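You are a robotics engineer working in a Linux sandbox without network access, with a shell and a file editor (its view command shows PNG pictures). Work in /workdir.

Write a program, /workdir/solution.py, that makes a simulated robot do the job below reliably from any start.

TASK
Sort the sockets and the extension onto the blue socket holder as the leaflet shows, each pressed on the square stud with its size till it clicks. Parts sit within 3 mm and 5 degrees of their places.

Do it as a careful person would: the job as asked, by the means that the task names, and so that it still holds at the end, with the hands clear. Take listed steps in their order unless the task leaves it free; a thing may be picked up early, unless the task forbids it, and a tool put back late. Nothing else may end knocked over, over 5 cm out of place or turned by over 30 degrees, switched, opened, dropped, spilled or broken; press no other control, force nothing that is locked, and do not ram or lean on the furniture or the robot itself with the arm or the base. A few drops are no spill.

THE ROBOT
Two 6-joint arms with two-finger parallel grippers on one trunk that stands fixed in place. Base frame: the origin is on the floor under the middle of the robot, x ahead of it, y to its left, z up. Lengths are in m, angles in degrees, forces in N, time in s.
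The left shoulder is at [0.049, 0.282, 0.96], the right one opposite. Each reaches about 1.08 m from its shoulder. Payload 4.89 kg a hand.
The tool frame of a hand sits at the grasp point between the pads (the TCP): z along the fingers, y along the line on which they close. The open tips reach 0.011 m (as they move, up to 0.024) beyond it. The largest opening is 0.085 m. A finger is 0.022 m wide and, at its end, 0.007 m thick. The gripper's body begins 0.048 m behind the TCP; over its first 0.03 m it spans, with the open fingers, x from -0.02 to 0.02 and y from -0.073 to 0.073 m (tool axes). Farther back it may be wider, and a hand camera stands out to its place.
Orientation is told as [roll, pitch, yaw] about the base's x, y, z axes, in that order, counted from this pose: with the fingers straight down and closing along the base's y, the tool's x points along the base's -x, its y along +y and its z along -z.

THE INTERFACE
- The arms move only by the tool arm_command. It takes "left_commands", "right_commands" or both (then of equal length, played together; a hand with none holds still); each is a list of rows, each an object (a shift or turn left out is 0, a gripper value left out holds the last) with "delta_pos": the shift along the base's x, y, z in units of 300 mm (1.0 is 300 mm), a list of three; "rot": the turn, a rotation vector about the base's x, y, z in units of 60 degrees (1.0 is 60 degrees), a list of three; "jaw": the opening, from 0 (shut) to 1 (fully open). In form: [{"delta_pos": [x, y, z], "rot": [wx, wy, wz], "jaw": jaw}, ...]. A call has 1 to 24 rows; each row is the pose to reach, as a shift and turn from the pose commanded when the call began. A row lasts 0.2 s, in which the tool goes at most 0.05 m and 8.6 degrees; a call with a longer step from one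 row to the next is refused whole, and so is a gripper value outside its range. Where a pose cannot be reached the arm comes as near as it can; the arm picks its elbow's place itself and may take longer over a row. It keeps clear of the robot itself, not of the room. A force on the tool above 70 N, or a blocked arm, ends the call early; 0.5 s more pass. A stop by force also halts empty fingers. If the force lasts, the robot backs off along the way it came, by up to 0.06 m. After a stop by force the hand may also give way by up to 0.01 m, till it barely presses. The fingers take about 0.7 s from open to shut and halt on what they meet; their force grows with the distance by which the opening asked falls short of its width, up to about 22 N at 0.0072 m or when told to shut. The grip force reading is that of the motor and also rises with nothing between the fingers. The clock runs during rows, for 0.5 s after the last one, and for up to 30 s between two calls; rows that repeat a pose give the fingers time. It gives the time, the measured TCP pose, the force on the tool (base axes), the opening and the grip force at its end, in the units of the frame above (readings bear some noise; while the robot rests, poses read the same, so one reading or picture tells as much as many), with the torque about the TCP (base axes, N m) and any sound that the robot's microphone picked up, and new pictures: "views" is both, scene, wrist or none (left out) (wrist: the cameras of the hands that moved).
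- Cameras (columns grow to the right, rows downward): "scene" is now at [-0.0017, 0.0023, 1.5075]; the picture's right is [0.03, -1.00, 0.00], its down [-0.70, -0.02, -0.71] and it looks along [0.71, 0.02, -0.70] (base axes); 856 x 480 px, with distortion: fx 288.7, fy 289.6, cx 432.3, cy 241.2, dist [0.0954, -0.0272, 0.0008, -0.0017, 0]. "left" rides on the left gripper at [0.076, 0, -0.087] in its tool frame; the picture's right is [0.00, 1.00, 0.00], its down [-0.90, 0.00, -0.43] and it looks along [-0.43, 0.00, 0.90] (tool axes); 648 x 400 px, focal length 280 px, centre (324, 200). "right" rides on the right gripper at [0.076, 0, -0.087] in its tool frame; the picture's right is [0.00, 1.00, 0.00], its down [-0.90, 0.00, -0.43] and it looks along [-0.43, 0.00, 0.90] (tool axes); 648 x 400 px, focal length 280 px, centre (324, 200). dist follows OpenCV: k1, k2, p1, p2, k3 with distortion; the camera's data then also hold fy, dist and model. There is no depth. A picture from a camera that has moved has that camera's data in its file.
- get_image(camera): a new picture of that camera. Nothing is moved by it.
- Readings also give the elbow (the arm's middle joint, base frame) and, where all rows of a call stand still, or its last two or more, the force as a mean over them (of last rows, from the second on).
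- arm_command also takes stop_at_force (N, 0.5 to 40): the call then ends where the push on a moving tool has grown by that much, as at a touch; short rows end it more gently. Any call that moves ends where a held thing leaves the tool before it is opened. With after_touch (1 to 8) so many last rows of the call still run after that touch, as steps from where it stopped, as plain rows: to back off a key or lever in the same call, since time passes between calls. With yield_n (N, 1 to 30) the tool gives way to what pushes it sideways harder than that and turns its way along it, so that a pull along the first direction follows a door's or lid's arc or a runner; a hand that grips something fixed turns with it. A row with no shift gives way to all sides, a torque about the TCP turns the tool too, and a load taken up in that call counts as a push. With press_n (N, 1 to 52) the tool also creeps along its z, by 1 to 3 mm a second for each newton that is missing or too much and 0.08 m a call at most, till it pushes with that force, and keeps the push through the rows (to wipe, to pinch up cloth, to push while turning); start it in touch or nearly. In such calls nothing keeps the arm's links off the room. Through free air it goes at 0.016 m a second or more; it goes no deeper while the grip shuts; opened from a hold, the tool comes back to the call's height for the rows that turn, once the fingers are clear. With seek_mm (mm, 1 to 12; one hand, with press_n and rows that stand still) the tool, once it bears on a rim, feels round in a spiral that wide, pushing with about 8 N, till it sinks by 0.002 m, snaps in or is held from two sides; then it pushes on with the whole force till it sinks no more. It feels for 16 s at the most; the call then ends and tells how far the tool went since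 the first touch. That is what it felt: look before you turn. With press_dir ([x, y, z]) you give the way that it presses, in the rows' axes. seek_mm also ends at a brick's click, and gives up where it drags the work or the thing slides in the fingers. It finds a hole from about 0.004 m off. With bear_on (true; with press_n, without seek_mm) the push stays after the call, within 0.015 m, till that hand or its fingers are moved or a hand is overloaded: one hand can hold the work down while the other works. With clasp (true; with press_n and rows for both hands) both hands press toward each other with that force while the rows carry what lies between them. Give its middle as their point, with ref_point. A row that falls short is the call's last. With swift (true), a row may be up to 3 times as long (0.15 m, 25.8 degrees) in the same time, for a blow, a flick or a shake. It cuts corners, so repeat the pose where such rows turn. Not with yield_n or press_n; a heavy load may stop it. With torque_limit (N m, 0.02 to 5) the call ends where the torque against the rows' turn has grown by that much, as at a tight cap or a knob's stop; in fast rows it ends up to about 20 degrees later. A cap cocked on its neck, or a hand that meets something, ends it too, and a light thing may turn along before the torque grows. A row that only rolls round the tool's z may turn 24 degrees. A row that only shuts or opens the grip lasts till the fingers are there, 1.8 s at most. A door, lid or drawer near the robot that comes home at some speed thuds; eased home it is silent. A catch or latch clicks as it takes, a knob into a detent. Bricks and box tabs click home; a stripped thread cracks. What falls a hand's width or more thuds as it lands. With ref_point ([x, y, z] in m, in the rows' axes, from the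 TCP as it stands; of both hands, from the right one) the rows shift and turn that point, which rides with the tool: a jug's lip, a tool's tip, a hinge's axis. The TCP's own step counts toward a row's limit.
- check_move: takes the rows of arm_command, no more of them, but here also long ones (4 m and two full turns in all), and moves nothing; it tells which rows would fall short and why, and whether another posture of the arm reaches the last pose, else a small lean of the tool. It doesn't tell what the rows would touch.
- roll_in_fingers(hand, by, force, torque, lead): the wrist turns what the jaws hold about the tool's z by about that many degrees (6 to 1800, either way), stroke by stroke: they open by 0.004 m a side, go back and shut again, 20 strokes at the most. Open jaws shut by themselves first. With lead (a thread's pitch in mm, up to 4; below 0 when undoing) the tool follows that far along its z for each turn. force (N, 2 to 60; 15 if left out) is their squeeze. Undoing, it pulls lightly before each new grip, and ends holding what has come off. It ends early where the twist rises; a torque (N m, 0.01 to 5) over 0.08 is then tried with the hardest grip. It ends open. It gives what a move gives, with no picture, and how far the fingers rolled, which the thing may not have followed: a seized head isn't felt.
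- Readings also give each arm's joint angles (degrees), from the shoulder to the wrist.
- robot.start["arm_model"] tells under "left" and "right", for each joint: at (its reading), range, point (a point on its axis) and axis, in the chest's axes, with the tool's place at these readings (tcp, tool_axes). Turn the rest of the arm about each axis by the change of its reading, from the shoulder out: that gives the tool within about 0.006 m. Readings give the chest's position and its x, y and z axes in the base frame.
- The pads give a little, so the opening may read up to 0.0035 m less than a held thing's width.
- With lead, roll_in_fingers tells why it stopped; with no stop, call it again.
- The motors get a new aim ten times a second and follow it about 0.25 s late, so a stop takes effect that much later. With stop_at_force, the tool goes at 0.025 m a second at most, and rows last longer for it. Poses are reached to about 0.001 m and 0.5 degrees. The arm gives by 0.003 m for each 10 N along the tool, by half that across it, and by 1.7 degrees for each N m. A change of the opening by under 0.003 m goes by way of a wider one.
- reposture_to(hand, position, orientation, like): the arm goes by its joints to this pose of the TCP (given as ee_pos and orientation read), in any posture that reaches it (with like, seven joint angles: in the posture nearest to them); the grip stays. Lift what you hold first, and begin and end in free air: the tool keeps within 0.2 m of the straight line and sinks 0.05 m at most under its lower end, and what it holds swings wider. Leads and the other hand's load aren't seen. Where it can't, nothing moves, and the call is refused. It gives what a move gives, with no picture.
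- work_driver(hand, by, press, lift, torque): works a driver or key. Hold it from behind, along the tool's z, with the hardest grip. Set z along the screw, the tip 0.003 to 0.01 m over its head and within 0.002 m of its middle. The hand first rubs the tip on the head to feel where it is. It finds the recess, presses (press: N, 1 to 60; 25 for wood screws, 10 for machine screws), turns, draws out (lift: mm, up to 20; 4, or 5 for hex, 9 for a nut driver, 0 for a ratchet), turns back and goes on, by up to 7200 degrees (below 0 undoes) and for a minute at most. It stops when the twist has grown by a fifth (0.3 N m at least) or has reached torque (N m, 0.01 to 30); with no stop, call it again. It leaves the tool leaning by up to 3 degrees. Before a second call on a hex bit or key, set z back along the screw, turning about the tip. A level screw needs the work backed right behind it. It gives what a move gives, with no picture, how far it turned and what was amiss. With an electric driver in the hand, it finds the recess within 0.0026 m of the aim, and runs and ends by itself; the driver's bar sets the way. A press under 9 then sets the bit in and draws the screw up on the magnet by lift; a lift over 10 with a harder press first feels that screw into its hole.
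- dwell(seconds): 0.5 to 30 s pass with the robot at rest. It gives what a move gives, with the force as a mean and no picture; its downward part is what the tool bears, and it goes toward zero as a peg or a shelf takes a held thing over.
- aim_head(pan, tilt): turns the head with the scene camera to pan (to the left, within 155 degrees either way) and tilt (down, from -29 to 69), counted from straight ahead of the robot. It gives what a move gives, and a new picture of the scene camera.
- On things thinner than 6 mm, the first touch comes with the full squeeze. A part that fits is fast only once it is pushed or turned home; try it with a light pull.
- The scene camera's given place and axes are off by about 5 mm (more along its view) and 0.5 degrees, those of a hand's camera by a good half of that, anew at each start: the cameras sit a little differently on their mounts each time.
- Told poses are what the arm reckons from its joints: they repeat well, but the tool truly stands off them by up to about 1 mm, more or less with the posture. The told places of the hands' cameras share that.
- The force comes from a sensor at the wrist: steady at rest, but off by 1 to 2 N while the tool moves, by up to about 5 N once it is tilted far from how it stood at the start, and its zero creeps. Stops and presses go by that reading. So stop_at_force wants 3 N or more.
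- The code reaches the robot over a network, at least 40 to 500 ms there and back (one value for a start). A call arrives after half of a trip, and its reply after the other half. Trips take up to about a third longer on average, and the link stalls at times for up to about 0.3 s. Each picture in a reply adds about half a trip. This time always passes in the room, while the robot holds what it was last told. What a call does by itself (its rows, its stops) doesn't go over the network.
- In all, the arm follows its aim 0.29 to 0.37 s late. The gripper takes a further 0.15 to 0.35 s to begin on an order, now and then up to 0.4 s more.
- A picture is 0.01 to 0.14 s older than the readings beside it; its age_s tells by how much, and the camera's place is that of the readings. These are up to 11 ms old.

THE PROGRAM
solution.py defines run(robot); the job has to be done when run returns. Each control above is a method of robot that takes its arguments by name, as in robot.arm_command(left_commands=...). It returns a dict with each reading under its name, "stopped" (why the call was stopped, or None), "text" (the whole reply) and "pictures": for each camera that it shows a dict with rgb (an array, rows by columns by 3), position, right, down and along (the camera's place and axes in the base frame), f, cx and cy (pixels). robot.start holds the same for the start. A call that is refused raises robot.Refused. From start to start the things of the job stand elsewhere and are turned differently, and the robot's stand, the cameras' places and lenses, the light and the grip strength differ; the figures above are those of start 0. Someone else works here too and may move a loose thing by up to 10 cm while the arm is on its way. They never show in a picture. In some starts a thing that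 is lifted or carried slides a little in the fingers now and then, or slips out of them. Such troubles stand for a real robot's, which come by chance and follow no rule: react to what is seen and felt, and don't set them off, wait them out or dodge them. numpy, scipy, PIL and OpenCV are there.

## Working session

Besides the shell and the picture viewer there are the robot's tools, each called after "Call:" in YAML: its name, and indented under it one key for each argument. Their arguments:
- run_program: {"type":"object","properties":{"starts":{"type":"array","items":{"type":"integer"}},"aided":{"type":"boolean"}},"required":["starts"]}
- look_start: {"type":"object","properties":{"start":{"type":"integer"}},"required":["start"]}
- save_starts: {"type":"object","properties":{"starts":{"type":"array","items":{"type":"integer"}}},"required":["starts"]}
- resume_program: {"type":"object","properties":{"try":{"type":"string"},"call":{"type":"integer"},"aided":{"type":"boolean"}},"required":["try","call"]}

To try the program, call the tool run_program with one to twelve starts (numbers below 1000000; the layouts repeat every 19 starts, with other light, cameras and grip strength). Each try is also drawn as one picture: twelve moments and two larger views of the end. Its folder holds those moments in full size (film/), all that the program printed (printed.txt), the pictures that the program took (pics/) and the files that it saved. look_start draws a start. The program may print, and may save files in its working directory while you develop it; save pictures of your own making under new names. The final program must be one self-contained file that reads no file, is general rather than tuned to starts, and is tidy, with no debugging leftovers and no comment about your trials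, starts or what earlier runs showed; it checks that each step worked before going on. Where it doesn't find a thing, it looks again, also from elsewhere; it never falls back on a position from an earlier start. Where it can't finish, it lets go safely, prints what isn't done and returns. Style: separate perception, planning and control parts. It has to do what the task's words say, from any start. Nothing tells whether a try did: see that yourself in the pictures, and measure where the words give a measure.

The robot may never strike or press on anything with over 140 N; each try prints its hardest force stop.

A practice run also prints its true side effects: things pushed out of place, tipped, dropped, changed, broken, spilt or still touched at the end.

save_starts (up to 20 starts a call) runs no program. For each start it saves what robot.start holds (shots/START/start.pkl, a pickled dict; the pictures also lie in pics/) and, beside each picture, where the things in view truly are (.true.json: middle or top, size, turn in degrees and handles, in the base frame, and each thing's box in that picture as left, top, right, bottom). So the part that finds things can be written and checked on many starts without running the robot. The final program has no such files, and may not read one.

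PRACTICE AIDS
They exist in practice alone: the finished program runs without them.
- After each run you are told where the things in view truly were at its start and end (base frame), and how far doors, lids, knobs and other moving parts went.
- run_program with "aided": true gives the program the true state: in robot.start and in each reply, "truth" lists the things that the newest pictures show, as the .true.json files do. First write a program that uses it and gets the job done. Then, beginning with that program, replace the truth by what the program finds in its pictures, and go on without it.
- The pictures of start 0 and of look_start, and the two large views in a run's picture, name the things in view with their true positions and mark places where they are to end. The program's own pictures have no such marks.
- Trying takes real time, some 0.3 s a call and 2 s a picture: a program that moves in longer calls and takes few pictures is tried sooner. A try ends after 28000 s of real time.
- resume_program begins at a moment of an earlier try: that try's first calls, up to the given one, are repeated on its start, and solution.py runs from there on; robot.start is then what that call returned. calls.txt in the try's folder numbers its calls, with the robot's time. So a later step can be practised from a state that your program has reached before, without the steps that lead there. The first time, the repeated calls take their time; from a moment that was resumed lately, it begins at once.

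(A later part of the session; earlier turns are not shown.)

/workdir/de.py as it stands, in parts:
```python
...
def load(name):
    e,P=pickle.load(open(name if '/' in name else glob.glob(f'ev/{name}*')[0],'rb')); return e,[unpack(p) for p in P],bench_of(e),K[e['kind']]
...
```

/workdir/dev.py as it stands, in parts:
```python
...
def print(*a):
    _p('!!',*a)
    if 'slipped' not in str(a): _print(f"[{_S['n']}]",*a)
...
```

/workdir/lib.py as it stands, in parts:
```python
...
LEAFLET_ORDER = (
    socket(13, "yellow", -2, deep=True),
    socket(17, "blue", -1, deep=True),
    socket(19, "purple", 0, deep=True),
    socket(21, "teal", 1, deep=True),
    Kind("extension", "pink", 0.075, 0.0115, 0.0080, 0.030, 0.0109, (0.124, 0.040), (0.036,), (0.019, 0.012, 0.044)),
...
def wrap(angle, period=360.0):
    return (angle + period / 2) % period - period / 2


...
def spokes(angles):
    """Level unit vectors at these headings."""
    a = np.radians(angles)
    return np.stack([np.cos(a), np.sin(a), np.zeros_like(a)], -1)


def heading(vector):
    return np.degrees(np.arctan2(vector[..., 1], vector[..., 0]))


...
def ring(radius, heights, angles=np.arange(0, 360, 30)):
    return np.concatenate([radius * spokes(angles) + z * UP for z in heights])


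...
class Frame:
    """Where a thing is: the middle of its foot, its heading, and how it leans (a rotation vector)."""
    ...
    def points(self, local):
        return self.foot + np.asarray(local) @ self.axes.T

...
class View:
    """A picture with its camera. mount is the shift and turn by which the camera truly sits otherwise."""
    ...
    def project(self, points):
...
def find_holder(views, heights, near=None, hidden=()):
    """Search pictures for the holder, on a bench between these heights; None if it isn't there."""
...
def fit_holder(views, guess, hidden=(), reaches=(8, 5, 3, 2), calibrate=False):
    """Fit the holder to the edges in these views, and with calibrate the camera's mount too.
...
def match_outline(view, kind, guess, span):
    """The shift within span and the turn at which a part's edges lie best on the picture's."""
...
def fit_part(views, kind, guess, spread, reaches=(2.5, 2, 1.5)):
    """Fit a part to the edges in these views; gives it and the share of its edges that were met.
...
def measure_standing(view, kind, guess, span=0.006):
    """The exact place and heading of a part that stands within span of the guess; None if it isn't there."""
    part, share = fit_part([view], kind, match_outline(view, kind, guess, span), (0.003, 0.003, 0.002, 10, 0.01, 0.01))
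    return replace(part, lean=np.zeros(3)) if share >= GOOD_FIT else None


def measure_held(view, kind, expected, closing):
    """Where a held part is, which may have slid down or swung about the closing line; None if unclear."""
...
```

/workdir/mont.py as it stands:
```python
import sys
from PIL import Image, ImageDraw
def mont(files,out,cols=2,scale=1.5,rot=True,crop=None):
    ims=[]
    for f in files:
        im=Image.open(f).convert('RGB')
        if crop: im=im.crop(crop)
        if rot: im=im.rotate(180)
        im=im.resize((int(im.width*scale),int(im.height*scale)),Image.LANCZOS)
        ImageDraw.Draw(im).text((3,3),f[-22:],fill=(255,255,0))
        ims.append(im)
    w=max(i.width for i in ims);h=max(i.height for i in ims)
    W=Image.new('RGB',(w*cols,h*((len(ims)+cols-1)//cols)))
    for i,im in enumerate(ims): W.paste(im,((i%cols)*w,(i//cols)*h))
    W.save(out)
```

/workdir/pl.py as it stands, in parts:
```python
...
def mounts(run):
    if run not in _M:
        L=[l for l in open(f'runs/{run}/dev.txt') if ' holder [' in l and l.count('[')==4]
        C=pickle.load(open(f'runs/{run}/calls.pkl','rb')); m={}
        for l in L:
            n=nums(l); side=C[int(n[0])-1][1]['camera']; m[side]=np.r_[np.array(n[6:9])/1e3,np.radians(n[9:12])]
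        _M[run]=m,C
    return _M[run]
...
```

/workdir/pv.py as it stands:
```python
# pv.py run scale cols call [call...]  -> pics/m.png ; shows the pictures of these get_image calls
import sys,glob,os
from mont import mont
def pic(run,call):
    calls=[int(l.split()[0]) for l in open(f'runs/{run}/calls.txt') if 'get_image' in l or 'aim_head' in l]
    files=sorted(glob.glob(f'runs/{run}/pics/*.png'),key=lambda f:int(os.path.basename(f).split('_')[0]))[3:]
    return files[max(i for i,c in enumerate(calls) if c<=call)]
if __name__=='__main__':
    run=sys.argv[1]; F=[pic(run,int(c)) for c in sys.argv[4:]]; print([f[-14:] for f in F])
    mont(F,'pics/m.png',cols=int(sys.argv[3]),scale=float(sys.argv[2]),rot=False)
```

View /workdir/pics/m.png

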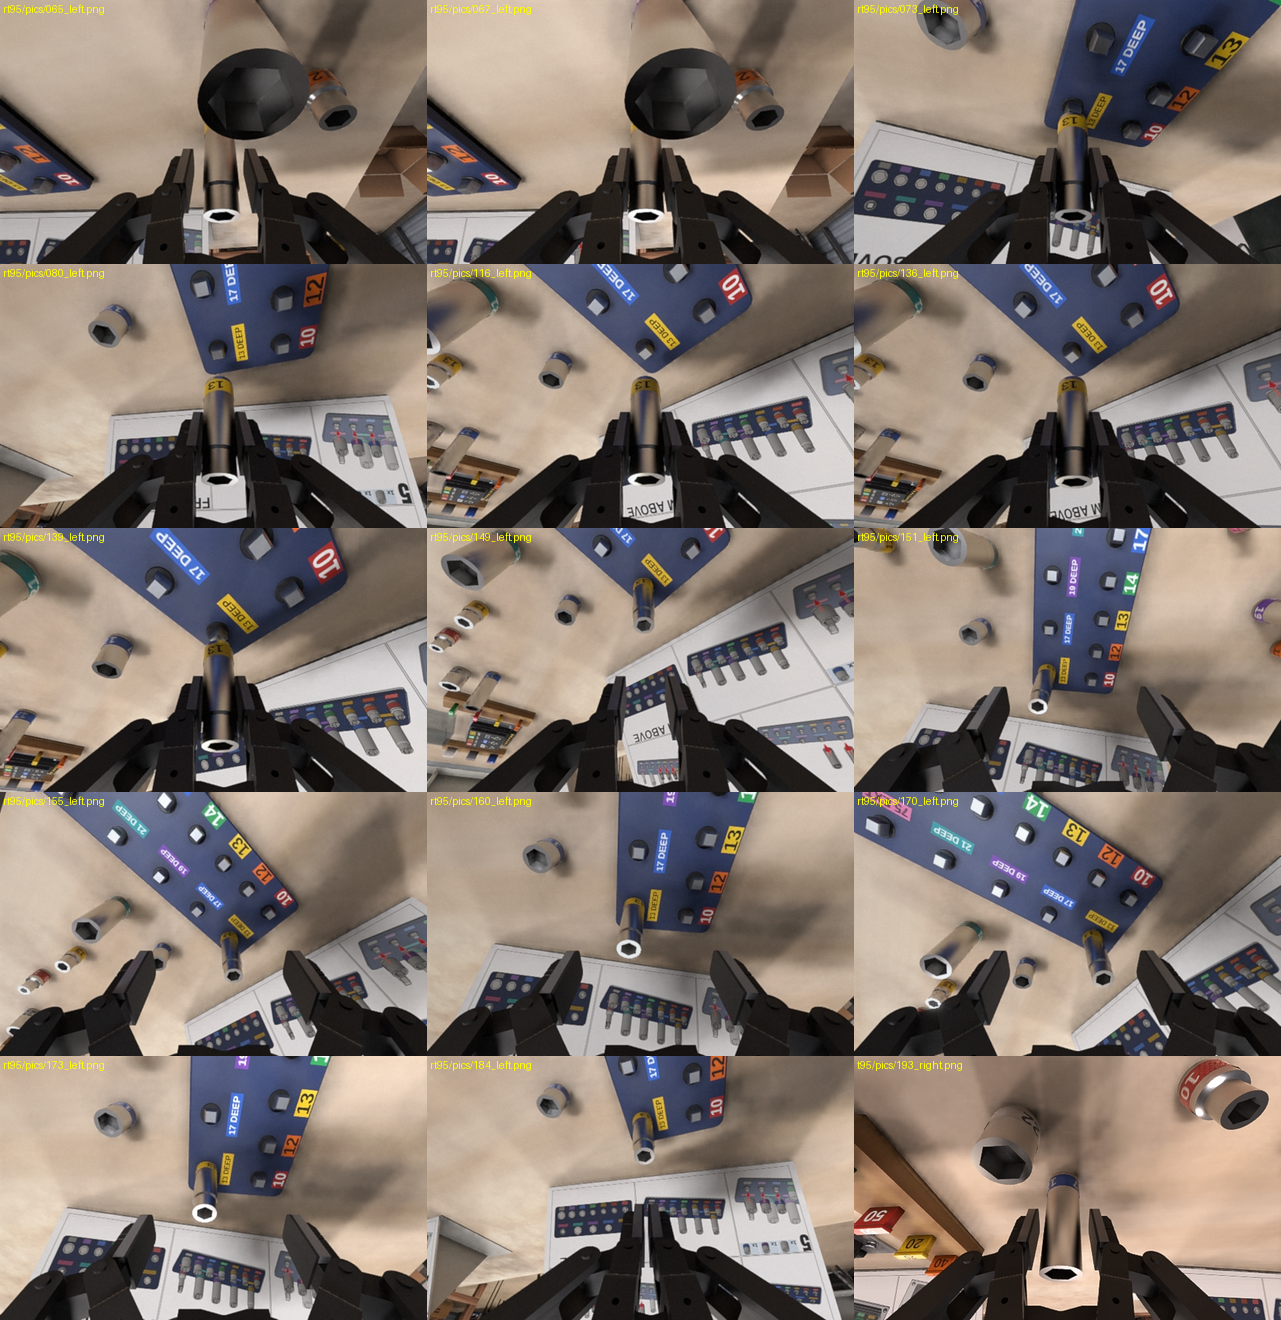

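```bash
cd /workdir && cat > t50.py <<'EOF'
# end truth of run 024 (copied from the reply) against the studs' places
import numpy as np, lib
E={
95:((0.811,0.117,174),[(0.945,0.128,0.775,-94),(0.901,0.133,0.775,84),(0.857,0.137,0.775,87),(0.813,0.142,0.775,-96),(0.769,0.147,0.775,-5),(0.726,0.151,0.775,174),(0.682,0.156,0.775,84),(0.93,0.065,0.795,-6),(0.868,0.071,0.794,84),(0.807,0.077,0.794,-96),(0.745,0.084,0.795,-6),(0.683,0.09,0.794,84)]),
96:((0.81,-0.03,-90),[(0.785,0.102,0.775,91),(0.785,0.058,0.775,0),(0.785,0.014,0.775,179),(0.785,-0.03,0.775,89),(0.785,-0.074,0.775,-180),(0.785,-0.118,0.775,-179),(0.785,-0.162,0.775,-90),(0.85,0.094,0.794,90),(0.85,0.032,0.795,-91),(0.851,-0.029,0.795,89),(0.85,-0.092,0.794,-180),(0.85,-0.154,0.794,90)]),
97:((0.601,-0.005,-16),[(0.467,0.009,0.775,164),(0.509,-0.004,0.775,-107),(0.552,-0.016,0.775,-106),(0.594,-0.029,0.775,-106),(0.636,-0.041,0.775,73),(0.678,-0.054,0.775,164),(0.72,-0.066,0.775,-17),(0.493,0.069,0.794,164),(0.553,0.051,0.794,-17),(0.612,0.034,0.794,164),(0.672,0.016,0.794,163),(0.731,-0.001,0.794,161)]),
98:((0.775,-0.044,-91),[(0.754,0.089,0.775,-1),(0.753,0.045,0.775,-91),(0.751,0.001,0.775,89),(0.75,-0.043,0.775,-1),(0.749,-0.087,0.775,88),(0.748,-0.131,0.775,-92),(0.747,-0.175,0.775,178),(0.818,0.079,0.794,-1),(0.817,0.017,0.795,-91),(0.815,-0.045,0.794,88),(0.814,-0.107,0.795,-179),(0.812,-0.169,0.794,-91)]),
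99:((0.695,0.046,-92),[(0.675,0.179,0.775,177),(0.673,0.135,0.775,177),(0.672,0.091,0.775,-93),(0.67,0.047,0.775,87),(0.668,0.003,0.775,178),(0.666,-0.041,0.775,88),(0.664,-0.085,0.775,-93),(0.74,0.168,0.794,88),(0.737,0.107,0.794,-92),(0.735,0.044,0.795,-92),(0.732,-0.017,0.794,-93),(0.729,-0.079,0.794,-93)]),
100:((0.781,0.037,-93),[(0.764,0.17,0.775,-93),(0.761,0.127,0.775,86),(0.759,0.083,0.775,87),(0.756,0.039,0.775,-3),(0.754,-0.005,0.775,-93),(0.751,-0.049,0.775,87),(0.749,-0.093,0.775,86),(0.829,0.158,0.795,86),(0.825,0.097,0.794,-3),(0.821,0.035,0.795,-4),(0.818,-0.027,0.794,177),(0.814,-0.089,0.794,-3)]),
101:((0.81,0.12,-90),[(0.785,0.252,0.775,180),(0.785,0.208,0.775,0),(0.785,0.164,0.775,0),(0.785,0.12,0.775,-90),(0.785,0.076,0.775,-90),(0.785,0.032,0.775,0),(0.785,-0.012,0.775,-91),(0.85,0.244,0.795,-1),(0.85,0.181,0.795,1),(0.85,0.12,0.795,180),(0.85,0.058,0.794,90),(0.85,-0.004,0.794,0)]),
102:((0.72,-0.029,-90),[(0.695,0.103,0.775,89),(0.695,0.059,0.775,-91),(0.695,0.015,0.775,90),(0.695,-0.029,0.775,0),(0.695,-0.073,0.775,-180),(0.694,-0.117,0.775,90),(0.694,-0.161,0.775,0),(0.76,0.095,0.794,179),(0.76,0.033,0.794,-90),(0.76,-0.029,0.795,-91),(0.759,-0.091,0.794,180),(0.759,-0.153,0.794,1)]),
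103:((0.648,-0.042,-128),[(0.708,0.078,0.775,143),(0.682,0.043,0.775,-38),(0.655,0.008,0.775,-37),(0.628,-0.027,0.775,142),(0.601,-0.062,0.775,-38),(0.574,-0.097,0.775,142),(0.547,-0.131,0.775,-128),(0.755,0.032,0.794,-37),(0.717,-0.017,0.794,-38),(0.679,-0.066,0.794,-129),(0.642,-0.116,0.794,-38),(0.604,-0.165,0.794,52)]),
104:((0.653,0.05,-91),[(0.631,0.182,0.775,89),(0.63,0.138,0.775,1),(0.629,0.094,0.775,-91),(0.628,0.051,0.775,178),(0.627,0.007,0.775,-91),(0.626,-0.037,0.775,89),(0.625,-0.081,0.775,89),(0.696,0.173,0.794,-1),(0.695,0.111,0.794,88),(0.693,0.049,0.794,179),(0.691,-0.013,0.794,-91),(0.69,-0.075,0.794,-91)]),
105:((0.754,-0.065,-87),[(0.723,0.066,0.775,-180),(0.725,0.022,0.775,3),(0.727,-0.022,0.775,92),(0.729,-0.066,0.775,-179),(0.731,-0.11,0.775,2),(0.733,-0.154,0.775,-177),(0.735,-0.198,0.775,2),(0.789,0.061,0.794,2),(0.791,-0.001,0.794,-178),(0.794,-0.063,0.794,92),(0.797,-0.125,0.794,-177),(0.8,-0.187,0.794,-177)]),
106:((0.738,0.115,-1),[(0.606,0.093,0.775,88),(0.65,0.092,0.775,179),(0.694,0.091,0.775,-90),(0.738,0.09,0.775,89),(0.782,0.089,0.775,179),(0.826,0.088,0.775,89),(0.87,0.087,0.775,89),(0.615,0.158,0.795,-2),(0.677,0.156,0.794,-90),(0.739,0.155,0.794,89),(0.801,0.154,0.794,-2),(0.863,0.152,0.794,88)]),
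}
K=list(lib.LEAFLET_ORDER[5:])+list(lib.LEAFLET_ORDER[:5])
for s,((x,y,a),P) in E.items():
    h=lib.Frame(np.array([x,y,0.74]),a)
    d=[np.linalg.norm(h.points([*k.stud,lib.SEAT+k.height/2])-p[:3])*1e3 for k,p in zip(K,P)]
    t=[abs(lib.wrap(p[3]-a,90)) for p in P]
    print(s,'worst off %.1f mm, %.0f deg'%(max(d),max(t)))
EOF
python t50.py
cat > t51.py <<'EOF'
import json,numpy as np,lib
from PIL import Image
from pv import pic
run='024_start95'
def V(call,mount=np.zeros(6),w=0.085):
    f=pic(run,call); j=json.load(open(f[:-4]+'.json')); j['rgb']=np.array(Image.open(f).convert('RGB'))
    return lib.View(j,mount,w)
views=[V(c) for c in (5,7,9,11)]
g=lib.find_holder(views,np.array([0.725,0.755]),np.array([0.81,0.116,0.74]))
share,holder,mount=lib.fit_holder(views,g,reaches=(10,8,5,3,2,2),calibrate=True)
print(share,holder,mount[:3]*1e3,np.degrees(mount[3:]))
k=lib.LEAFLET_ORDER[0]
np.set_printoptions(precision=2,suppress=True)
def tool(v):
    ax=v.told_axes.T@lib.CAMERA_AXES_IN_TOOL
    return v.told_position-ax@lib.CAMERA_IN_TOOL,ax
p=lib.Frame(np.array([0.922,0.326,0.74]),28)
for c in (47,52):
    v=V(c,mount,0.035); q=lib.measure_standing(v,k,p); print(c,q, tool(v)[0]); p=q or p
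at,ax=tool(V(52,mount)); foot=(p.foot-at)@ax*(1,0,1); 
yaw=lib.heading(ax[:,1])-90; tilt=np.degrees(np.arctan2(ax[:,2]@lib.spokes(yaw),-ax[2,2])); tw=yaw-p.yaw; gt=tilt
print('grip',foot*1e3,tilt,tw)
for c in (54,56,59,64,67,72,75,80,83,88,91,95,98,102,105,111,114):
    v=V(c,mount,0.021); at,ax=tool(v)
    yaw=lib.heading(ax[:,1])-90; tilt=np.degrees(np.arctan2(ax[:,2]@lib.spokes(yaw),-ax[2,2])); cl=lib.spokes(yaw+90)
    e=lib.Frame(at+ax@foot,yaw-tw,(gt-tilt)*cl)
    q=lib.measure_held(v,k,e,cl)
    if q is None: print(c,None); continue
    _,sh=lib.fit_part([v],k,q,(0.003,0.003,0.003,10,4,4))
    foot=(q.foot-at)@ax; gt=tilt+q.lean@cl; tw+=lib.wrap(e.yaw-q.yaw,60)
    s2,h2,_=lib.fit_holder([v],holder,[q.points(lib.ring(0.014,(0,0.077)))],(4,3,2))
    print(c,'foot',foot*1e3,'tilt %.1f/%.1f side %.1f tw %.1f share %.2f yaw %.1f'%(gt,tilt,q.lean@lib.spokes(yaw),tw,sh,yaw),'holder',h2.foot*1e3,'%.2f %.2f'%(h2.yaw,s2),'off',(q.foot-h2.points([*k.stud,lib.STUD_TOP]))*1e3)
for c in (122,124,126,128,130,132,134,141,143,145,153):
    v=V(c,mount,0.085); s2,h2,_=lib.fit_holder([v],holder,[holder.points(lib.ring(0.014,(0,0.095))+(*k.stud,0))],(4,3,2))
    seat=lib.Frame(h2.points([*k.stud,lib.SEAT]),h2.yaw)
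    q,sh=lib.fit_part([v],k,lib.match_outline(v,k,seat,0.006),(0.003,0.003,0.004,10,3,3))
    print(c,'holder',h2.foot*1e3,'%.2f %.2f'%(h2.yaw,s2),'part',(q.foot-seat.foot)*1e3,q.lean,'%.1f'%lib.wrap(q.yaw-h2.yaw,30),'%.2f'%sh)
EOF
python t51.py
```

```text
95 worst off 1.0 mm, 3 deg
96 worst off 1.4 mm, 1 deg
97 worst off 1.7 mm, 3 deg
98 worst off 1.8 mm, 2 deg
99 worst off 1.7 mm, 1 deg
100 worst off 1.8 mm, 1 deg
101 worst off 1.0 mm, 1 deg
102 worst off 1.2 mm, 1 deg
103 worst off 1.7 mm, 1 deg
104 worst off 1.2 mm, 2 deg
105 worst off 1.7 mm, 3 deg
106 worst off 0.9 mm, 1 deg
0.8526413345690455 Frame(foot=array([0.80985699, 0.11585803, 0.74170398]), yaw=np.float64(174.1400207244837), lean=array([0., 0., 0.])) [-3.3254784   2.76838736 -0.79291396] [0.0043744  0.26916634 0.14735307]
47 Frame(foot=array([0.92, 0.33, 0.74]), yaw=np.float64(27.95144517376469), lean=array([0., 0., 0.])) [0.92 0.33 0.87]
52 Frame(foot=array([0.92, 0.33, 0.74]), yaw=np.float64(28.27166419312826), lean=array([0., 0., 0.])) [0.92 0.33 0.8 ]
grip [13.83  0.   55.77] 20.103807699855224 -43.35511101618913
54 foot [13.45  0.23 56.01] tilt 20.0/20.1 side 0.5 tw -43.0 share 0.79 yaw -15.1 holder [810.21 116.49 742.79] 174.61 0.81 off [ -7.84 260.06 -27.96]
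56 foot [13.87  0.4  55.74] tilt 20.1/20.2 side 0.6 tw -43.4 share 0.93 yaw 10.8 holder [809.42 114.71 741.25] 174.14 0.92 off [-0.28  0.54 44.62]
59 foot [13.84  0.26 55.73] tilt 20.1/20.3 side 0.4 tw -42.9 share 0.99 yaw 10.8 holder [809.09 114.87 741.52] 174.16 0.96 off [ 0.12 -0.41  9.01]
64 foot [13.83  0.28 55.77] tilt 20.1/20.2 side 0.5 tw -43.5 share 0.93 yaw -18.8 holder [808.96 115.08 741.42] 174.08 0.92 off [ 0.34 -0.1  47.06]
67 foot [13.84  0.19 55.73] tilt 20.0/20.2 side 0.4 tw -43.1 share 0.93 yaw -19.3 holder [809.11 115.05 741.47] 174.06 0.91 off [ 0.3 -0.4  9.8]
72 foot [14.1   0.21 55.57] tilt 20.1/20.1 side 0.6 tw -43.3 share 0.92 yaw -49.1 holder [808.96 115.27 741.73] 174.12 1.00 off [ 0.16 -0.95 46.67]
75 foot [13.99  0.11 55.58] tilt 20.0/20.8 side 0.5 tw -43.2 share 0.96 yaw -49.1 holder [808.88 115.4  741.36] 174.13 1.00 off [ 1.99 -2.97  8.08]
80 foot [13.87  0.21 55.79] tilt 20.1/21.0 side 0.3 tw -42.9 share 0.92 yaw -19.4 holder [809.11 114.97 741.5 ] 174.10 0.91 off [ 3.01 -1.2  47.02]
83 foot [13.85  0.06 55.77] tilt 20.1/21.0 side 0.2 tw -42.8 share 0.94 yaw -18.9 holder [809.16 115.08 741.59] 174.09 0.91 off [ 2.93 -1.43  8.65]
88 foot [13.87  0.17 55.81] tilt 20.2/21.0 side 0.3 tw -43.1 share 0.94 yaw 11.5 holder [809.29 114.8  741.19] 174.13 0.92 off [ 1.99  0.31 46.66]
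91 foot [13.9   0.12 55.76] tilt 20.1/20.4 side 0.4 tw -42.9 share 1.00 yaw 11.0 holder [809.   114.85 741.47] 174.15 0.97 off [ 0.21 -0.71  8.25]
95 foot [14.22  0.07 55.55] tilt 20.2/20.5 side 0.2 tw -43.2 share 0.92 yaw -48.6 holder [808.99 115.18 741.66] 174.12 1.00 off [ 0.6  -1.41 46.01]
98 foot [14.03  0.04 55.62] tilt 20.0/20.9 side 0.2 tw -42.9 share 0.96 yaw -48.6 holder [809.15 115.1  741.4 ] 174.13 0.99 off [ 1.85 -2.23  7.79]
102 foot [14.01  0.05 55.79] tilt 20.2/20.9 side 0.2 tw -43.1 share 0.94 yaw 10.5 holder [809.26 115.03 741.42] 174.14 0.91 off [ 2.02  0.78 46.77]
105 foot [14.02  0.02 55.75] tilt 20.2/20.3 side 0.3 tw -43.1 share 0.99 yaw 10.8 holder [809.23 114.8  741.42] 174.15 0.96 off [ 0.22 -0.31  8.27]
111 foot [14.63 -0.17 54.42] tilt 21.2/20.2 side -0.0 tw -43.6 share 0.93 yaw -47.6 holder [809.16 115.76 741.68] 174.33 1.00 off [-0.88  0.09 43.23]
114 foot [14.56 -0.19 54.4 ] tilt 21.1/21.4 side 0.1 tw -43.8 share 0.96 yaw -48.6 holder [809.05 115.84 741.51] 174.37 1.00 off [ 2.33 -2.47  8.7 ]
122 holder [809.2  115.8  741.82] 174.33 0.97 part [-0.05  0.45  0.16] [2.34 1.36 0.  ] -0.9 0.94
124 holder [810.13 116.27 741.58] 174.32 0.85 part [-0.33  0.33  0.64] [2.26 1.23 0.  ] 0.5 0.96
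126 holder [810.42 116.19 741.47] 174.36 0.83 part [-0.23 -0.2   0.41] [2.01 1.21 0.  ] -0.9 0.93
128 holder [809.78 116.18 741.54] 174.35 0.94 part [-0.23  0.87  0.37] [2.69 1.29 0.  ] -0.7 0.92
130 holder [809.82 116.21 741.51] 174.38 0.96 part [-0.08  0.23  0.05] [2.43 1.32 0.  ] -1.5 0.92
132 holder [810.06 115.96 741.61] 174.37 0.84 part [-0.5   0.08  1.19] [2.07 1.01 0.  ] -0.3 0.96
134 holder [810.32 116.28 741.57] 174.37 0.84 part [-0.18 -0.19  0.57] [2.02 1.18 0.  ] -1.0 0.96
141 holder [809.81 116.15 741.54] 174.35 0.96 part [-0.08  0.15 -0.13] [-0.12  1.17  0.  ] -0.6 0.94
143 holder [809.89 115.91 741.68] 174.32 0.86 part [-0.83  0.26  1.39] [-0.17  0.83  0.  ] -0.8 0.89
145 holder [810.35 116.19 741.49] 174.37 0.84 part [-0.18 -0.26  0.46] [-0.41  1.02  0.  ] -0.4 0.94
153 holder [809.42 115.69 741.66] 174.35 0.91 part [-0.24  0.41 -0.01] [-0.23  0.82  0.  ] -0.2 0.97
```

Call:
run_program:
  starts: [107,108,109,110,111,112,113]
  aided: false

```text
start 107: the program ran to its end; ended at 879 s after 425 calls; force stops 0; side effects: none; picture: runs/025_start107/film.png
truly, at the start (base frame, m): socket holder middle [0.613, 0.104, 0.753], turned -117.0 degrees; banded short socket middle [0.729, -0.211, 0.759], turned 82.0 degrees; banded short socket middle [0.788, 0.038, 0.759], turned -155.0 degrees; banded short socket middle [0.836, 0.007, 0.759], turned -68.0 degrees; banded short socket middle [0.515, 0.348, 0.759], turned -87.0 degrees; banded short socket middle [0.648, -0.246, 0.759], turned 34.0 degrees; banded short socket middle [0.679, 0.428, 0.759], turned 29.0 degrees; banded short socket middle [0.56, -0.23, 0.759], turned -56.0 degrees; banded deep socket middle [0.625, 0.368, 0.778], turned 82.0 degrees;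 banded deep socket middle [0.801, -0.26, 0.778], turned 99.0 degrees; banded deep socket middle [0.568, 0.346, 0.778], turned -122.0 degrees; banded deep socket middle [0.772, -0.13, 0.778], turned 130.0 degrees; banded short extension middle [0.822, 0.161, 0.777], turned -6.0 degrees; maxi fuse middle [0.616, -0.38, 0.765], turned -90.0 degrees; maxi fuse middle [0.662, -0.38, 0.765], turned -90.0 degrees; maxi fuse middle [0.708, -0.38, 0.765], turned -90.0 degrees
truly, at the end (base frame, m): socket holder middle [0.614, 0.104, 0.753], turned -117.0 degrees; banded short socket middle [0.652, 0.233, 0.775], turned 64.0 degrees; banded short socket middle [0.632, 0.194, 0.775], turned 153.0 degrees; banded short socket middle [0.612, 0.154, 0.775], turned -23.0 degrees; banded short socket middle [0.592, 0.115, 0.775], turned -117.0 degrees; banded short socket middle [0.571, 0.076, 0.775], turned -27.0 degrees; banded short socket middle [0.551, 0.037, 0.775], turned 63.0 degrees; banded short socket middle [0.531, -0.002, 0.775], turned -117.0 degrees; banded deep socket middle [0.706, 0.196, 0.794], turned 63.0 degrees; banded deep socket middle [0.678, 0.141, 0.794], turned 152.0 degrees; banded deep socket middle [0.649, 0.086, 0.794], turned -117.0 degrees; banded deep socket middle [0.621, 0.03, 0.794], turned 153.0 degrees; banded short extension middle [0.592, -0.025, 0.794], turned -27.0 degrees; clear panel lid middle [0.562, -0.58, 0.77], turned -90.0 degrees; maxi fuse middle [0.616, -0.38, 0.765], turned -90.0 degrees; maxi fuse middle [0.662, -0.38, 0.765], turned -90.0 degrees
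socket 22: it slipped out of the fingers
All parts are on their studs.

start 108: the program ran to its end; ended at 880 s after 407 calls; force stops 0; side effects: none; picture: runs/025_start108/film.png
truly, at the start (base frame, m): socket holder middle [0.804, 0.186, 0.753], turned -92.0 degrees; banded short socket middle [0.612, 0.077, 0.759], turned -19.0 degrees; banded short socket middle [0.673, 0.135, 0.759], turned 92.0 degrees; banded short socket middle [0.765, -0.031, 0.759], turned 157.0 degrees; banded short socket middle [0.627, 0.247, 0.759], turned 176.0 degrees; banded short socket middle [0.767, -0.176, 0.759], turned 73.0 degrees; banded short socket middle [0.609, 0.145, 0.759], turned 48.0 degrees; banded short socket middle [0.752, -0.257, 0.759], turned -119.0 degrees; banded deep socket middle [0.605, 0.423, 0.778], turned 139.0 degrees; banded deep socket middle [0.827, -0.143, 0.778], turned -40.0 degrees; banded deep socket middle [0.692, 0.385, 0.778], turned 8.0 degrees; banded deep socket middle [0.762, -0.1, 0.778], turned 63.0 degrees; banded short extension middle [0.627, 0.371, 0.777], turned -131.0 degrees; maxi fuse middle [0.666, -0.38, 0.765], turned -90.0 degrees; maxi fuse middle [0.712, -0.38, 0.765], turned -90.0 degrees; maxi fuse middle [0.758, -0.38, 0.765], turned -90.0 degrees
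truly, at the end (base frame, m): socket holder middle [0.804, 0.186, 0.753], turned -92.0 degrees; banded short socket middle [0.783, 0.318, 0.775], turned -2.0 degrees; banded short socket middle [0.782, 0.274, 0.775], turned 89.0 degrees; banded short socket middle [0.781, 0.23, 0.775], turned 179.0 degrees; banded short socket middle [0.779, 0.187, 0.775], turned 178.0 degrees; banded short socket middle [0.778, 0.143, 0.775], turned 89.0 degrees; banded short socket middle [0.777, 0.099, 0.775], turned 87.0 degrees; banded short socket middle [0.775, 0.055, 0.775], turned 178.0 degrees; banded deep socket middle [0.848, 0.308, 0.794], turned 179.0 degrees; banded deep socket middle [0.846, 0.247, 0.794], turned -2.0 degrees; banded deep socket middle [0.844, 0.185, 0.795], turned 88.0 degrees; banded deep socket middle [0.842, 0.123, 0.794], turned -2.0 degrees; banded short extension middle [0.84, 0.061, 0.794], turned -92.0 degrees; clear panel lid middle [0.612, -0.58, 0.77], turned -90.0 degrees; maxi fuse middle [0.666, -0.38, 0.765], turned -90.0 degrees; maxi fuse middle [0.712, -0.38, 0.765], turned -90.0 degrees
socket 12: it isn't between the fingers
All parts are on their studs.

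start 109: the program ran to its end; ended at 976 s after 428 calls; force stops 0; side effects: none; picture: runs/025_start109/film.png
truly, at the start (base frame, m): socket holder middle [0.749, -0.077, 0.753], turned -90.0 degrees; banded short socket middle [0.687, -0.277, 0.759], turned 93.0 degrees; banded short socket middle [0.778, 0.198, 0.759], turned 144.0 degrees; banded short socket middle [0.761, -0.321, 0.759], turned -123.0 degrees; banded short socket middle [0.8, 0.123, 0.759], turned 75.0 degrees; banded short socket middle [0.85, -0.105, 0.759], turned -74.0 degrees; banded short socket middle [0.601, 0.04, 0.759], turned 42.0 degrees; banded short socket middle [0.624, -0.044, 0.759], turned -30.0 degrees; banded deep socket middle [0.655, 0.182, 0.778], turned -167.0 degrees; banded deep socket middle [0.704, -0.353, 0.778], turned -174.0 degrees; banded deep socket middle [0.903, 0.249, 0.778], turned -112.0 degrees; banded deep socket middle [0.924, -0.329, 0.778], turned -7.0 degrees; banded short extension middle [0.771, 0.265, 0.777], turned -80.0 degrees; maxi fuse middle [0.666, -0.53, 0.765], turned -90.0 degrees; maxi fuse middle [0.712, -0.53, 0.765], turned -90.0 degrees; maxi fuse middle [0.758, -0.53, 0.765], turned -90.0 degrees
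truly, at the end (base frame, m): socket holder middle [0.75, -0.077, 0.753], turned -90.0 degrees; banded short socket middle [0.724, 0.055, 0.775], turned 91.0 degrees; banded short socket middle [0.724, 0.011, 0.775], turned 90.0 degrees; banded short socket middle [0.725, -0.033, 0.775], turned -89.0 degrees; banded short socket middle [0.725, -0.077, 0.775], turned 90.0 degrees; banded short socket middle [0.725, -0.121, 0.775], turned -90.0 degrees; banded short socket middle [0.725, -0.165, 0.775], turned 91.0 degrees; banded short socket middle [0.726, -0.209, 0.775], turned -89.0 degrees; banded deep socket middle [0.789, 0.047, 0.794], turned -180.0 degrees; banded deep socket middle [0.789, -0.015, 0.795], turned -90.0 degrees; banded deep socket middle [0.79, -0.077, 0.794], turned -180.0 degrees; banded deep socket middle [0.79, -0.139, 0.794], turned -90.0 degrees; banded short extension middle [0.791, -0.201, 0.794], turned 179.0 degrees; maxi fuse middle [0.666, -0.53, 0.765], turned -90.0 degrees; clear panel lid middle [0.612, -0.73, 0.77], turned -90.0 degrees; maxi fuse middle [0.712, -0.53, 0.765], turned -90.0 degrees
socket 12: it isn't between the fingers
All parts are on their studs.

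start 110: the program ran to its end; ended at 916 s after 410 calls; force stops 0; side effects: none; picture: runs/025_start110/film.png
truly, at the start (base frame, m): socket holder middle [0.666, 0.009, 0.753], turned -175.0 degrees; banded short socket middle [0.537, -0.146, 0.759], turned 11.0 degrees; banded short socket middle [0.725, 0.275, 0.759], turned -12.0 degrees; banded short socket middle [0.694, 0.118, 0.759], turned 98.0 degrees; banded short socket middle [0.528, 0.228, 0.759], turned -177.0 degrees; banded short socket middle [0.713, -0.258, 0.759], turned 147.0 degrees; banded short socket middle [0.635, 0.172, 0.759], turned -44.0 degrees; banded short socket middle [0.699, -0.113, 0.759], turned 116.0 degrees; banded deep socket middle [0.712, 0.351, 0.778], turned -40.0 degrees; banded deep socket middle [0.801, -0.133, 0.778], turned 29.0 degrees; banded deep socket middle [0.767, 0.495, 0.778], turned -8.0 degrees; banded deep socket middle [0.748, 0.201, 0.778], turned -78.0 degrees; banded short extension middle [0.777, 0.147, 0.777], turned -166.0 degrees; maxi fuse middle [0.708, -0.38, 0.765], turned -90.0 degrees; maxi fuse middle [0.662, -0.38, 0.765], turned -90.0 degrees; maxi fuse middle [0.754, -0.38, 0.765], turned -90.0 degrees
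truly, at the end (base frame, m): socket holder middle [0.667, 0.009, 0.753], turned -175.0 degrees; banded short socket middle [0.796, 0.045, 0.775], turned 95.0 degrees; banded short socket middle [0.752, 0.041, 0.775], turned -85.0 degrees; banded short socket middle [0.708, 0.038, 0.775], turned 4.0 degrees; banded short socket middle [0.664, 0.034, 0.775], turned 95.0 degrees; banded short socket middle [0.621, 0.03, 0.775], turned -175.0 degrees; banded short socket middle [0.577, 0.027, 0.775], turned -85.0 degrees; banded short socket middle [0.533, 0.023, 0.775], turned 94.0 degrees; banded deep socket middle [0.793, -0.021, 0.794], turned 5.0 degrees; banded deep socket middle [0.732, -0.026, 0.794], turned 5.0 degrees; banded deep socket middle [0.67, -0.031, 0.795], turned 5.0 degrees; banded deep socket middle [0.608, -0.036, 0.795], turned -85.0 degrees; banded short extension middle [0.546, -0.041, 0.794], turned -176.0 degrees; clear panel lid middle [0.562, -0.58, 0.77], turned -90.0 degrees; maxi fuse middle [0.616, -0.38, 0.765], turned -90.0 degrees; maxi fuse middle [0.662, -0.38, 0.765], turned -90.0 degrees
socket 12: it isn't between the fingers
All parts are on their studs.

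start 111: the program ran to its end; ended at 929 s after 439 calls; force stops 0; side effects: none; picture: runs/025_start111/film.png
truly, at the start (base frame, m): socket holder middle [0.673, -0.078, 0.753], turned 66.0 degrees; banded short socket middle [0.737, -0.294, 0.759], turned -14.0 degrees; banded short socket middle [0.459, -0.009, 0.759], turned -149.0 degrees; banded short socket middle [0.75, -0.393, 0.759], turned 110.0 degrees; banded short socket middle [0.642, 0.138, 0.759], turned 1.0 degrees; banded short socket middle [0.478, -0.246, 0.759], turned 32.0 degrees; banded short socket middle [0.483, 0.042, 0.759], turned 144.0 degrees; banded short socket middle [0.477, -0.387, 0.759], turned 3.0 degrees; banded deep socket middle [0.829, 0.269, 0.778], turned -25.0 degrees; banded deep socket middle [0.532, -0.457, 0.778], turned 2.0 degrees; banded deep socket middle [0.719, 0.156, 0.778], turned 157.0 degrees; banded deep socket middle [0.618, -0.341, 0.778], turned 148.0 degrees; banded short extension middle [0.594, 0.301, 0.777], turned 89.0 degrees; maxi fuse middle [0.658, -0.58, 0.765], turned -90.0 degrees; maxi fuse middle [0.704, -0.58, 0.765], turned -90.0 degrees; maxi fuse middle [0.612, -0.58, 0.765], turned -90.0 degrees
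truly, at the end (base frame, m): socket holder middle [0.673, -0.078, 0.753], turned 66.0 degrees; banded short socket middle [0.643, -0.209, 0.775], turned -23.0 degrees; banded short socket middle [0.661, -0.169, 0.775], turned 157.0 degrees; banded short socket middle [0.678, -0.129, 0.775], turned 157.0 degrees; banded short socket middle [0.696, -0.088, 0.775], turned -24.0 degrees; banded short socket middle [0.714, -0.048, 0.775], turned -23.0 degrees; banded short socket middle [0.731, -0.008, 0.775], turned 157.0 degrees; banded short socket middle [0.749, 0.032, 0.775], turned 69.0 degrees; banded deep socket middle [0.587, -0.176, 0.794], turned -23.0 degrees; banded deep socket middle [0.612, -0.119, 0.795], turned 66.0 degrees; banded deep socket middle [0.636, -0.062, 0.794], turned 156.0 degrees; banded deep socket middle [0.661, -0.006, 0.794], turned 156.0 degrees; banded short extension middle [0.686, 0.051, 0.794], turned 66.0 degrees; maxi fuse middle [0.566, -0.58, 0.765], turned -90.0 degrees; maxi fuse middle [0.612, -0.58, 0.765], turned -90.0 degrees; maxi fuse middle [0.658, -0.58, 0.765], turned -90.0 degrees
deep socket 13: it slipped out of the fingers
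socket 22: it isn't between the fingers
All parts are on their studs.

start 112: the program ran to its end; ended at 1387 s after 606 calls; force stops 0; side effects: none; picture: runs/025_start112/film.png
truly, at the start (base frame, m): socket holder middle [0.796, 0.034, 0.753], turned 95.0 degrees; banded short socket middle [0.642, -0.304, 0.759], turned 44.0 degrees; banded short socket middle [0.659, 0.247, 0.759], turned 133.0 degrees; banded short socket middle [0.786, -0.21, 0.759], turned 116.0 degrees; banded short socket middle [0.968, 0.225, 0.759], turned 92.0 degrees; banded short socket middle [0.928, -0.396, 0.759], turned 52.0 degrees; banded short socket middle [0.662, 0.1, 0.759], turned 44.0 degrees; banded short socket middle [0.655, -0.099, 0.759], turned 0.0 degrees; banded deep socket middle [0.741, 0.311, 0.778], turned -158.0 degrees; banded deep socket middle [0.904, -0.282, 0.778], turned 81.0 degrees; banded deep socket middle [1.015, 0.189, 0.778], turned 7.0 degrees; banded deep socket middle [0.68, -0.164, 0.778], turned -72.0 degrees; banded short extension middle [0.887, 0.275, 0.777], turned -102.0 degrees; maxi fuse middle [0.716, -0.53, 0.765], turned -90.0 degrees; maxi fuse middle [0.762, -0.53, 0.765], turned -90.0 degrees; maxi fuse middle [0.808, -0.53, 0.765], turned -90.0 degrees
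truly, at the end (base frame, m): socket holder middle [0.796, 0.034, 0.753], turned 95.0 degrees; banded short socket middle [0.832, -0.096, 0.775], turned -175.0 degrees; banded short socket middle [0.829, -0.052, 0.775], turned 7.0 degrees; banded short socket middle [0.825, -0.008, 0.775], turned 95.0 degrees; banded short socket middle [0.821, 0.036, 0.775], turned 94.0 degrees; banded short socket middle [0.817, 0.08, 0.775], turned 95.0 degrees; banded short socket middle [0.813, 0.123, 0.775], turned 95.0 degrees; banded short socket middle [0.81, 0.167, 0.775], turned -85.0 degrees; banded deep socket middle [0.767, -0.093, 0.794], turned -174.0 degrees; banded deep socket middle [0.762, -0.031, 0.794], turned 5.0 degrees; banded deep socket middle [0.755, 0.03, 0.795], turned 5.0 degrees; banded deep socket middle [0.751, 0.092, 0.794], turned 5.0 degrees; banded short extension middle [0.746, 0.154, 0.794], turned -86.0 degrees; maxi fuse middle [0.716, -0.53, 0.765], turned -90.0 degrees; clear panel lid middle [0.662, -0.73, 0.77], turned -90.0 degrees; maxi fuse middle [0.762, -0.53, 0.765], turned -90.0 degrees
socket 10: it slipped out of the fingers
socket 10: it slipped out of the fingers
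socket 10: it slipped out of the fingers
socket 12: it slipped out of the fingers
socket 12: it slipped out of the fingers
socket 19: it slipped out of the fingers
All parts are on their studs.

start 113: the program ran to its end; ended at 778 s after 400 calls; force stops 0; side effects: none; picture: runs/025_start113/film.png
truly, at the start (base frame, m): socket holder middle [0.755, 0.077, 0.753], turned -86.0 degrees; banded short socket middle [0.631, 0.151, 0.759], turned -179.0 degrees; banded short socket middle [0.631, 0.384, 0.759], turned -1.0 degrees; banded short socket middle [0.812, -0.154, 0.759], turned 51.0 degrees; banded short socket middle [0.596, 0.028, 0.759], turned -169.0 degrees; banded short socket middle [0.606, -0.214, 0.759], turned 152.0 degrees; banded short socket middle [0.579, 0.236, 0.759], turned 178.0 degrees; banded short socket middle [0.628, -0.051, 0.759], turned -137.0 degrees; banded deep socket middle [0.636, 0.242, 0.778], turned 89.0 degrees; banded deep socket middle [0.744, -0.173, 0.778], turned -37.0 degrees; banded deep socket middle [0.983, 0.319, 0.778], turned 70.0 degrees; banded deep socket middle [0.872, -0.016, 0.778], turned -143.0 degrees; banded short extension middle [0.632, 0.432, 0.777], turned 22.0 degrees; maxi fuse middle [0.666, -0.43, 0.765], turned -90.0 degrees; maxi fuse middle [0.712, -0.43, 0.765], turned -90.0 degrees; maxi fuse middle [0.758, -0.43, 0.765], turned -90.0 degrees
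truly, at the end (base frame, m): socket holder middle [0.755, 0.077, 0.753], turned -86.0 degrees; banded short socket middle [0.72, 0.206, 0.775], turned -175.0 degrees; banded short socket middle [0.723, 0.162, 0.775], turned 5.0 degrees; banded short socket middle [0.727, 0.119, 0.775], turned 94.0 degrees; banded short socket middle [0.73, 0.075, 0.775], turned -175.0 degrees; banded short socket middle [0.733, 0.031, 0.775], turned 95.0 degrees; banded short socket middle [0.737, -0.013, 0.775], turned -176.0 degrees; banded short socket middle [0.74, -0.057, 0.775], turned -86.0 degrees; banded deep socket middle [0.785, 0.203, 0.794], turned 94.0 degrees; banded deep socket middle [0.79, 0.142, 0.794], turned -86.0 degrees; banded deep socket middle [0.795, 0.08, 0.794], turned 94.0 degrees; banded deep socket middle [0.8, 0.018, 0.794], turned -86.0 degrees; banded short extension middle [0.804, -0.044, 0.794], turned 4.0 degrees; clear panel lid middle [0.612, -0.63, 0.77], turned -90.0 degrees; maxi fuse middle [0.666, -0.43, 0.765], turned -90.0 degrees; maxi fuse middle [0.712, -0.43, 0.765], turned -90.0 degrees
All parts are on their studs.
```

```bash
cd /workdir && cat > t52.py <<'EOF'
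import numpy as np, lib
E={
107:((0.614,0.104,-117),[(0.652,0.233,0.775,64),(0.632,0.194,0.775,153),(0.612,0.154,0.775,-23),(0.592,0.115,0.775,-117),(0.571,0.076,0.775,-27),(0.551,0.037,0.775,63),(0.531,-0.002,0.775,-117),(0.706,0.196,0.794,63),(0.678,0.141,0.794,152),(0.649,0.086,0.794,-117),(0.621,0.03,0.794,153),(0.592,-0.025,0.794,-27)]),
108:((0.804,0.186,-92),[(0.783,0.318,0.775,-2),(0.782,0.274,0.775,89),(0.781,0.23,0.775,179),(0.779,0.187,0.775,178),(0.778,0.143,0.775,89),(0.777,0.099,0.775,87),(0.775,0.055,0.775,178),(0.848,0.308,0.794,179),(0.846,0.247,0.794,-2),(0.844,0.185,0.795,88),(0.842,0.123,0.794,-2),(0.84,0.061,0.794,-92)]),
109:((0.75,-0.077,-90),[(0.724,0.055,0.775,91),(0.724,0.011,0.775,90),(0.725,-0.033,0.775,-89),(0.725,-0.077,0.775,90),(0.725,-0.121,0.775,-90),(0.725,-0.165,0.775,91),(0.726,-0.209,0.775,-89),(0.789,0.047,0.794,-180),(0.789,-0.015,0.795,-90),(0.79,-0.077,0.794,-180),(0.79,-0.139,0.794,-90),(0.791,-0.201,0.794,179)]),
110:((0.667,0.009,-175),[(0.796,0.045,0.775,95),(0.752,0.041,0.775,-85),(0.708,0.038,0.775,4),(0.664,0.034,0.775,95),(0.621,0.03,0.775,-175),(0.577,0.027,0.775,-85),(0.533,0.023,0.775,94),(0.793,-0.021,0.794,5),(0.732,-0.026,0.794,5),(0.67,-0.031,0.795,5),(0.608,-0.036,0.795,-85),(0.546,-0.041,0.794,-176)]),
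111:((0.673,-0.078,66),[(0.643,-0.209,0.775,-23),(0.661,-0.169,0.775,157),(0.678,-0.129,0.775,157),(0.696,-0.088,0.775,-24),(0.714,-0.048,0.775,-23),(0.731,-0.008,0.775,157),(0.749,0.032,0.775,69),(0.587,-0.176,0.794,-23),(0.612,-0.119,0.795,66),(0.636,-0.062,0.794,156),(0.661,-0.006,0.794,156),(0.686,0.051,0.794,66)]),
112:((0.796,0.034,95),[(0.832,-0.096,0.775,-175),(0.829,-0.052,0.775,7),(0.825,-0.008,0.775,95),(0.821,0.036,0.775,94),(0.817,0.08,0.775,95),(0.813,0.123,0.775,95),(0.81,0.167,0.775,-85),(0.767,-0.093,0.794,-174),(0.762,-0.031,0.794,5),(0.755,0.03,0.795,5),(0.751,0.092,0.794,5),(0.746,0.154,0.794,-86)]),
113:((0.755,0.077,-86),[(0.72,0.206,0.775,-175),(0.723,0.162,0.775,5),(0.727,0.119,0.775,94),(0.73,0.075,0.775,-175),(0.733,0.031,0.775,95),(0.737,-0.013,0.775,-176),(0.74,-0.057,0.775,-86),(0.785,0.203,0.794,94),(0.79,0.142,0.794,-86),(0.795,0.08,0.794,94),(0.8,0.018,0.794,-86),(0.804,-0.044,0.794,4)]),
}
K=list(lib.LEAFLET_ORDER[5:])+list(lib.LEAFLET_ORDER[:5])
for s,((x,y,a),P) in E.items():
    h=lib.Frame(np.array([x,y,0.74]),a)
    d=[np.linalg.norm(h.points([*k.stud,lib.SEAT+k.height/2])-p[:3])*1e3 for k,p in zip(K,P)]
    t=[lib.wrap(p[3]-a,90) for p in P]
    print(s,'worst off %.1f mm'%max(d),t)
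EOF
python t52.py; grep -c slipped runs/024_*/printed.txt runs/025_*/printed.txt
cat > t53.py <<'EOF'
# turn of one part against the holder in every picture in which it is seen on its stud
import sys,json,numpy as np,lib
from PIL import Image
from pv import pic
run=sys.argv[1]; k=[k for k in lib.LEAFLET_ORDER if k.name==sys.argv[2]][0]; near=np.array([float(sys.argv[3]),float(sys.argv[4]),0.74])
def V(call,mounts=None,w=0.085):
    f=pic(run,call); j=json.load(open(f[:-4]+'.json')); j['rgb']=np.array(Image.open(f).convert('RGB'))
    side='left' if 'left' in f else 'right'
    return lib.View(j,mounts[side] if mounts else np.zeros(6),w),side
calls=[int(l.split()[0]) for l in open(f'runs/{run}/calls.txt') if 'get_image' in l]
M={}
for side in ('left','right'):
    cs=[c for c in calls if side in pic(run,c)][:4]; views=[V(c)[0] for c in cs]
    g=lib.find_holder(views,np.array([0.725,0.755]),near)
    share,holder,M[side]=lib.fit_holder(views,g,reaches=(10,8,5,3,2,2),calibrate=True); print(side,cs,share,holder)
np.set_printoptions(precision=1,suppress=True)
for c in calls[20:]:
    v,side=V(c,M); seat=lib.Frame(holder.points([*k.stud,lib.SEAT]),holder.yaw)
    px=v.project(seat.points(k.height*lib.UP))
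    if not(20<px[0]<628 and 20<px[1]<380) or np.linalg.norm(v.position-seat.foot)>0.3: continue
    q,sh=lib.fit_part([v],k,lib.match_outline(v,k,seat,0.004),(0.003,0.003,0.004,10,2,2))
    if sh>0.7: print(c,side,'part',(q.foot-seat.foot)*1e3,q.lean[:2],'turn %.1f'%lib.wrap(q.yaw-holder.yaw,30),'%.2f'%sh)
EOF
python t53.py 025_start107 "socket 13" 0.613 0.104
```

```text
107 worst off 1.4 mm [1.0, 0.0, 4.0, 0.0, 0.0, 0.0, 0.0, 0.0, -1.0, 0.0, 0.0, 0.0]
108 worst off 1.1 mm [0.0, 1.0, 1.0, 0.0, 1.0, -1.0, 0.0, 1.0, 0.0, 0.0, 0.0, 0.0]
109 worst off 1.2 mm [1.0, 0.0, 1.0, 0.0, 0.0, 1.0, 1.0, 0.0, 0.0, 0.0, 0.0, -1.0]
110 worst off 1.6 mm [0.0, 0.0, -1.0, 0.0, 0.0, 0.0, -1.0, 0.0, 0.0, 0.0, 0.0, -1.0]
111 worst off 1.6 mm [1.0, 1.0, 1.0, 0.0, 1.0, 1.0, 3.0, 1.0, 0.0, 0.0, 0.0, 0.0]
112 worst off 1.3 mm [0.0, 2.0, 0.0, -1.0, 0.0, 0.0, 0.0, 1.0, 0.0, 0.0, 0.0, -1.0]
113 worst off 1.5 mm [1.0, 1.0, 0.0, 1.0, 1.0, 0.0, 0.0, 0.0, 0.0, 0.0, 0.0, 0.0]
runs/024_start100/printed.txt:4
runs/024_start101/printed.txt:3
runs/024_start102/printed.txt:0
runs/024_start103/printed.txt:0
runs/024_start104/printed.txt:0
runs/024_start105/printed.txt:0
runs/024_start106/printed.txt:0
runs/024_start95/printed.txt:1
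runs/024_start96/printed.txt:0
runs/024_start97/printed.txt:2
runs/024_start98/printed.txt:7
runs/024_start99/printed.txt:1
runs/025_start107/printed.txt:1
runs/025_start108/printed.txt:0
runs/025_start109/printed.txt:0
runs/025_start110/printed.txt:0
runs/025_start111/printed.txt:1
runs/025_start112/printed.txt:6
runs/025_start113/printed.txt:0
left [5, 7, 9, 11] 0.8804243008678881 Frame(foot=array([0.6143752 , 0.10482668, 0.73960562]), yaw=np.float64(-117.38410913739979), lean=array([0., 0., 0.]))
right [26, 28, 30, 32] 0.9021113243761996 Frame(foot=array([0.61314075, 0.10289565, 0.74010303]), yaw=np.float64(-117.23806714930342), lean=array([0., 0., 0.]))
263 left part [ 1.5  1.8 -0.3] [ 0.6 -0. ] turn 4.2 0.83
274 left part [1.2 1.2 0.2] [ 0.2 -0. ] turn 3.5 0.71
281 left part [ 1.5  1.4 -0.3] [ 0.2 -0. ] turn 3.8 0.97
284 left part [ 1.2  1.2 -0.3] [-0.1 -0. ] turn 4.2 0.97
290 left part [ 1.9  1.3 -0.3] [ 0.  -0.3] turn 2.5 0.94
311 right part [-0.2 -0.6  0.2] [ 0.  -0.1] turn 3.4 0.94
314 right part [-0.2 -0.3  0.1] [-0.1 -0.1] turn 4.0 0.97
320 right part [ 0.6 -0.3  0.7] [ 0.2 -0.4] turn 3.2 0.94
332 left part [ 2.2  1.6 -1.1] [0.1 0. ] turn 3.1 0.88
410 left part [ 2.1  0.3 -0.7] [-2.1 -0.3] turn 3.3 0.86
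411 left part [ 2.2  1.1 -0.4] [-1.  -0.4] turn 3.4 0.86
412 left part [ 2.2  1.2 -0.4] [-0.8 -0.4] turn 3.3 0.86
413 left part [ 2.2  1.1 -0.4] [-1.1 -0.4] turn 3.3 0.86
414 left part [ 2.4  1.1 -0.3] [-1.  -0.6] turn 3.4 0.85
```

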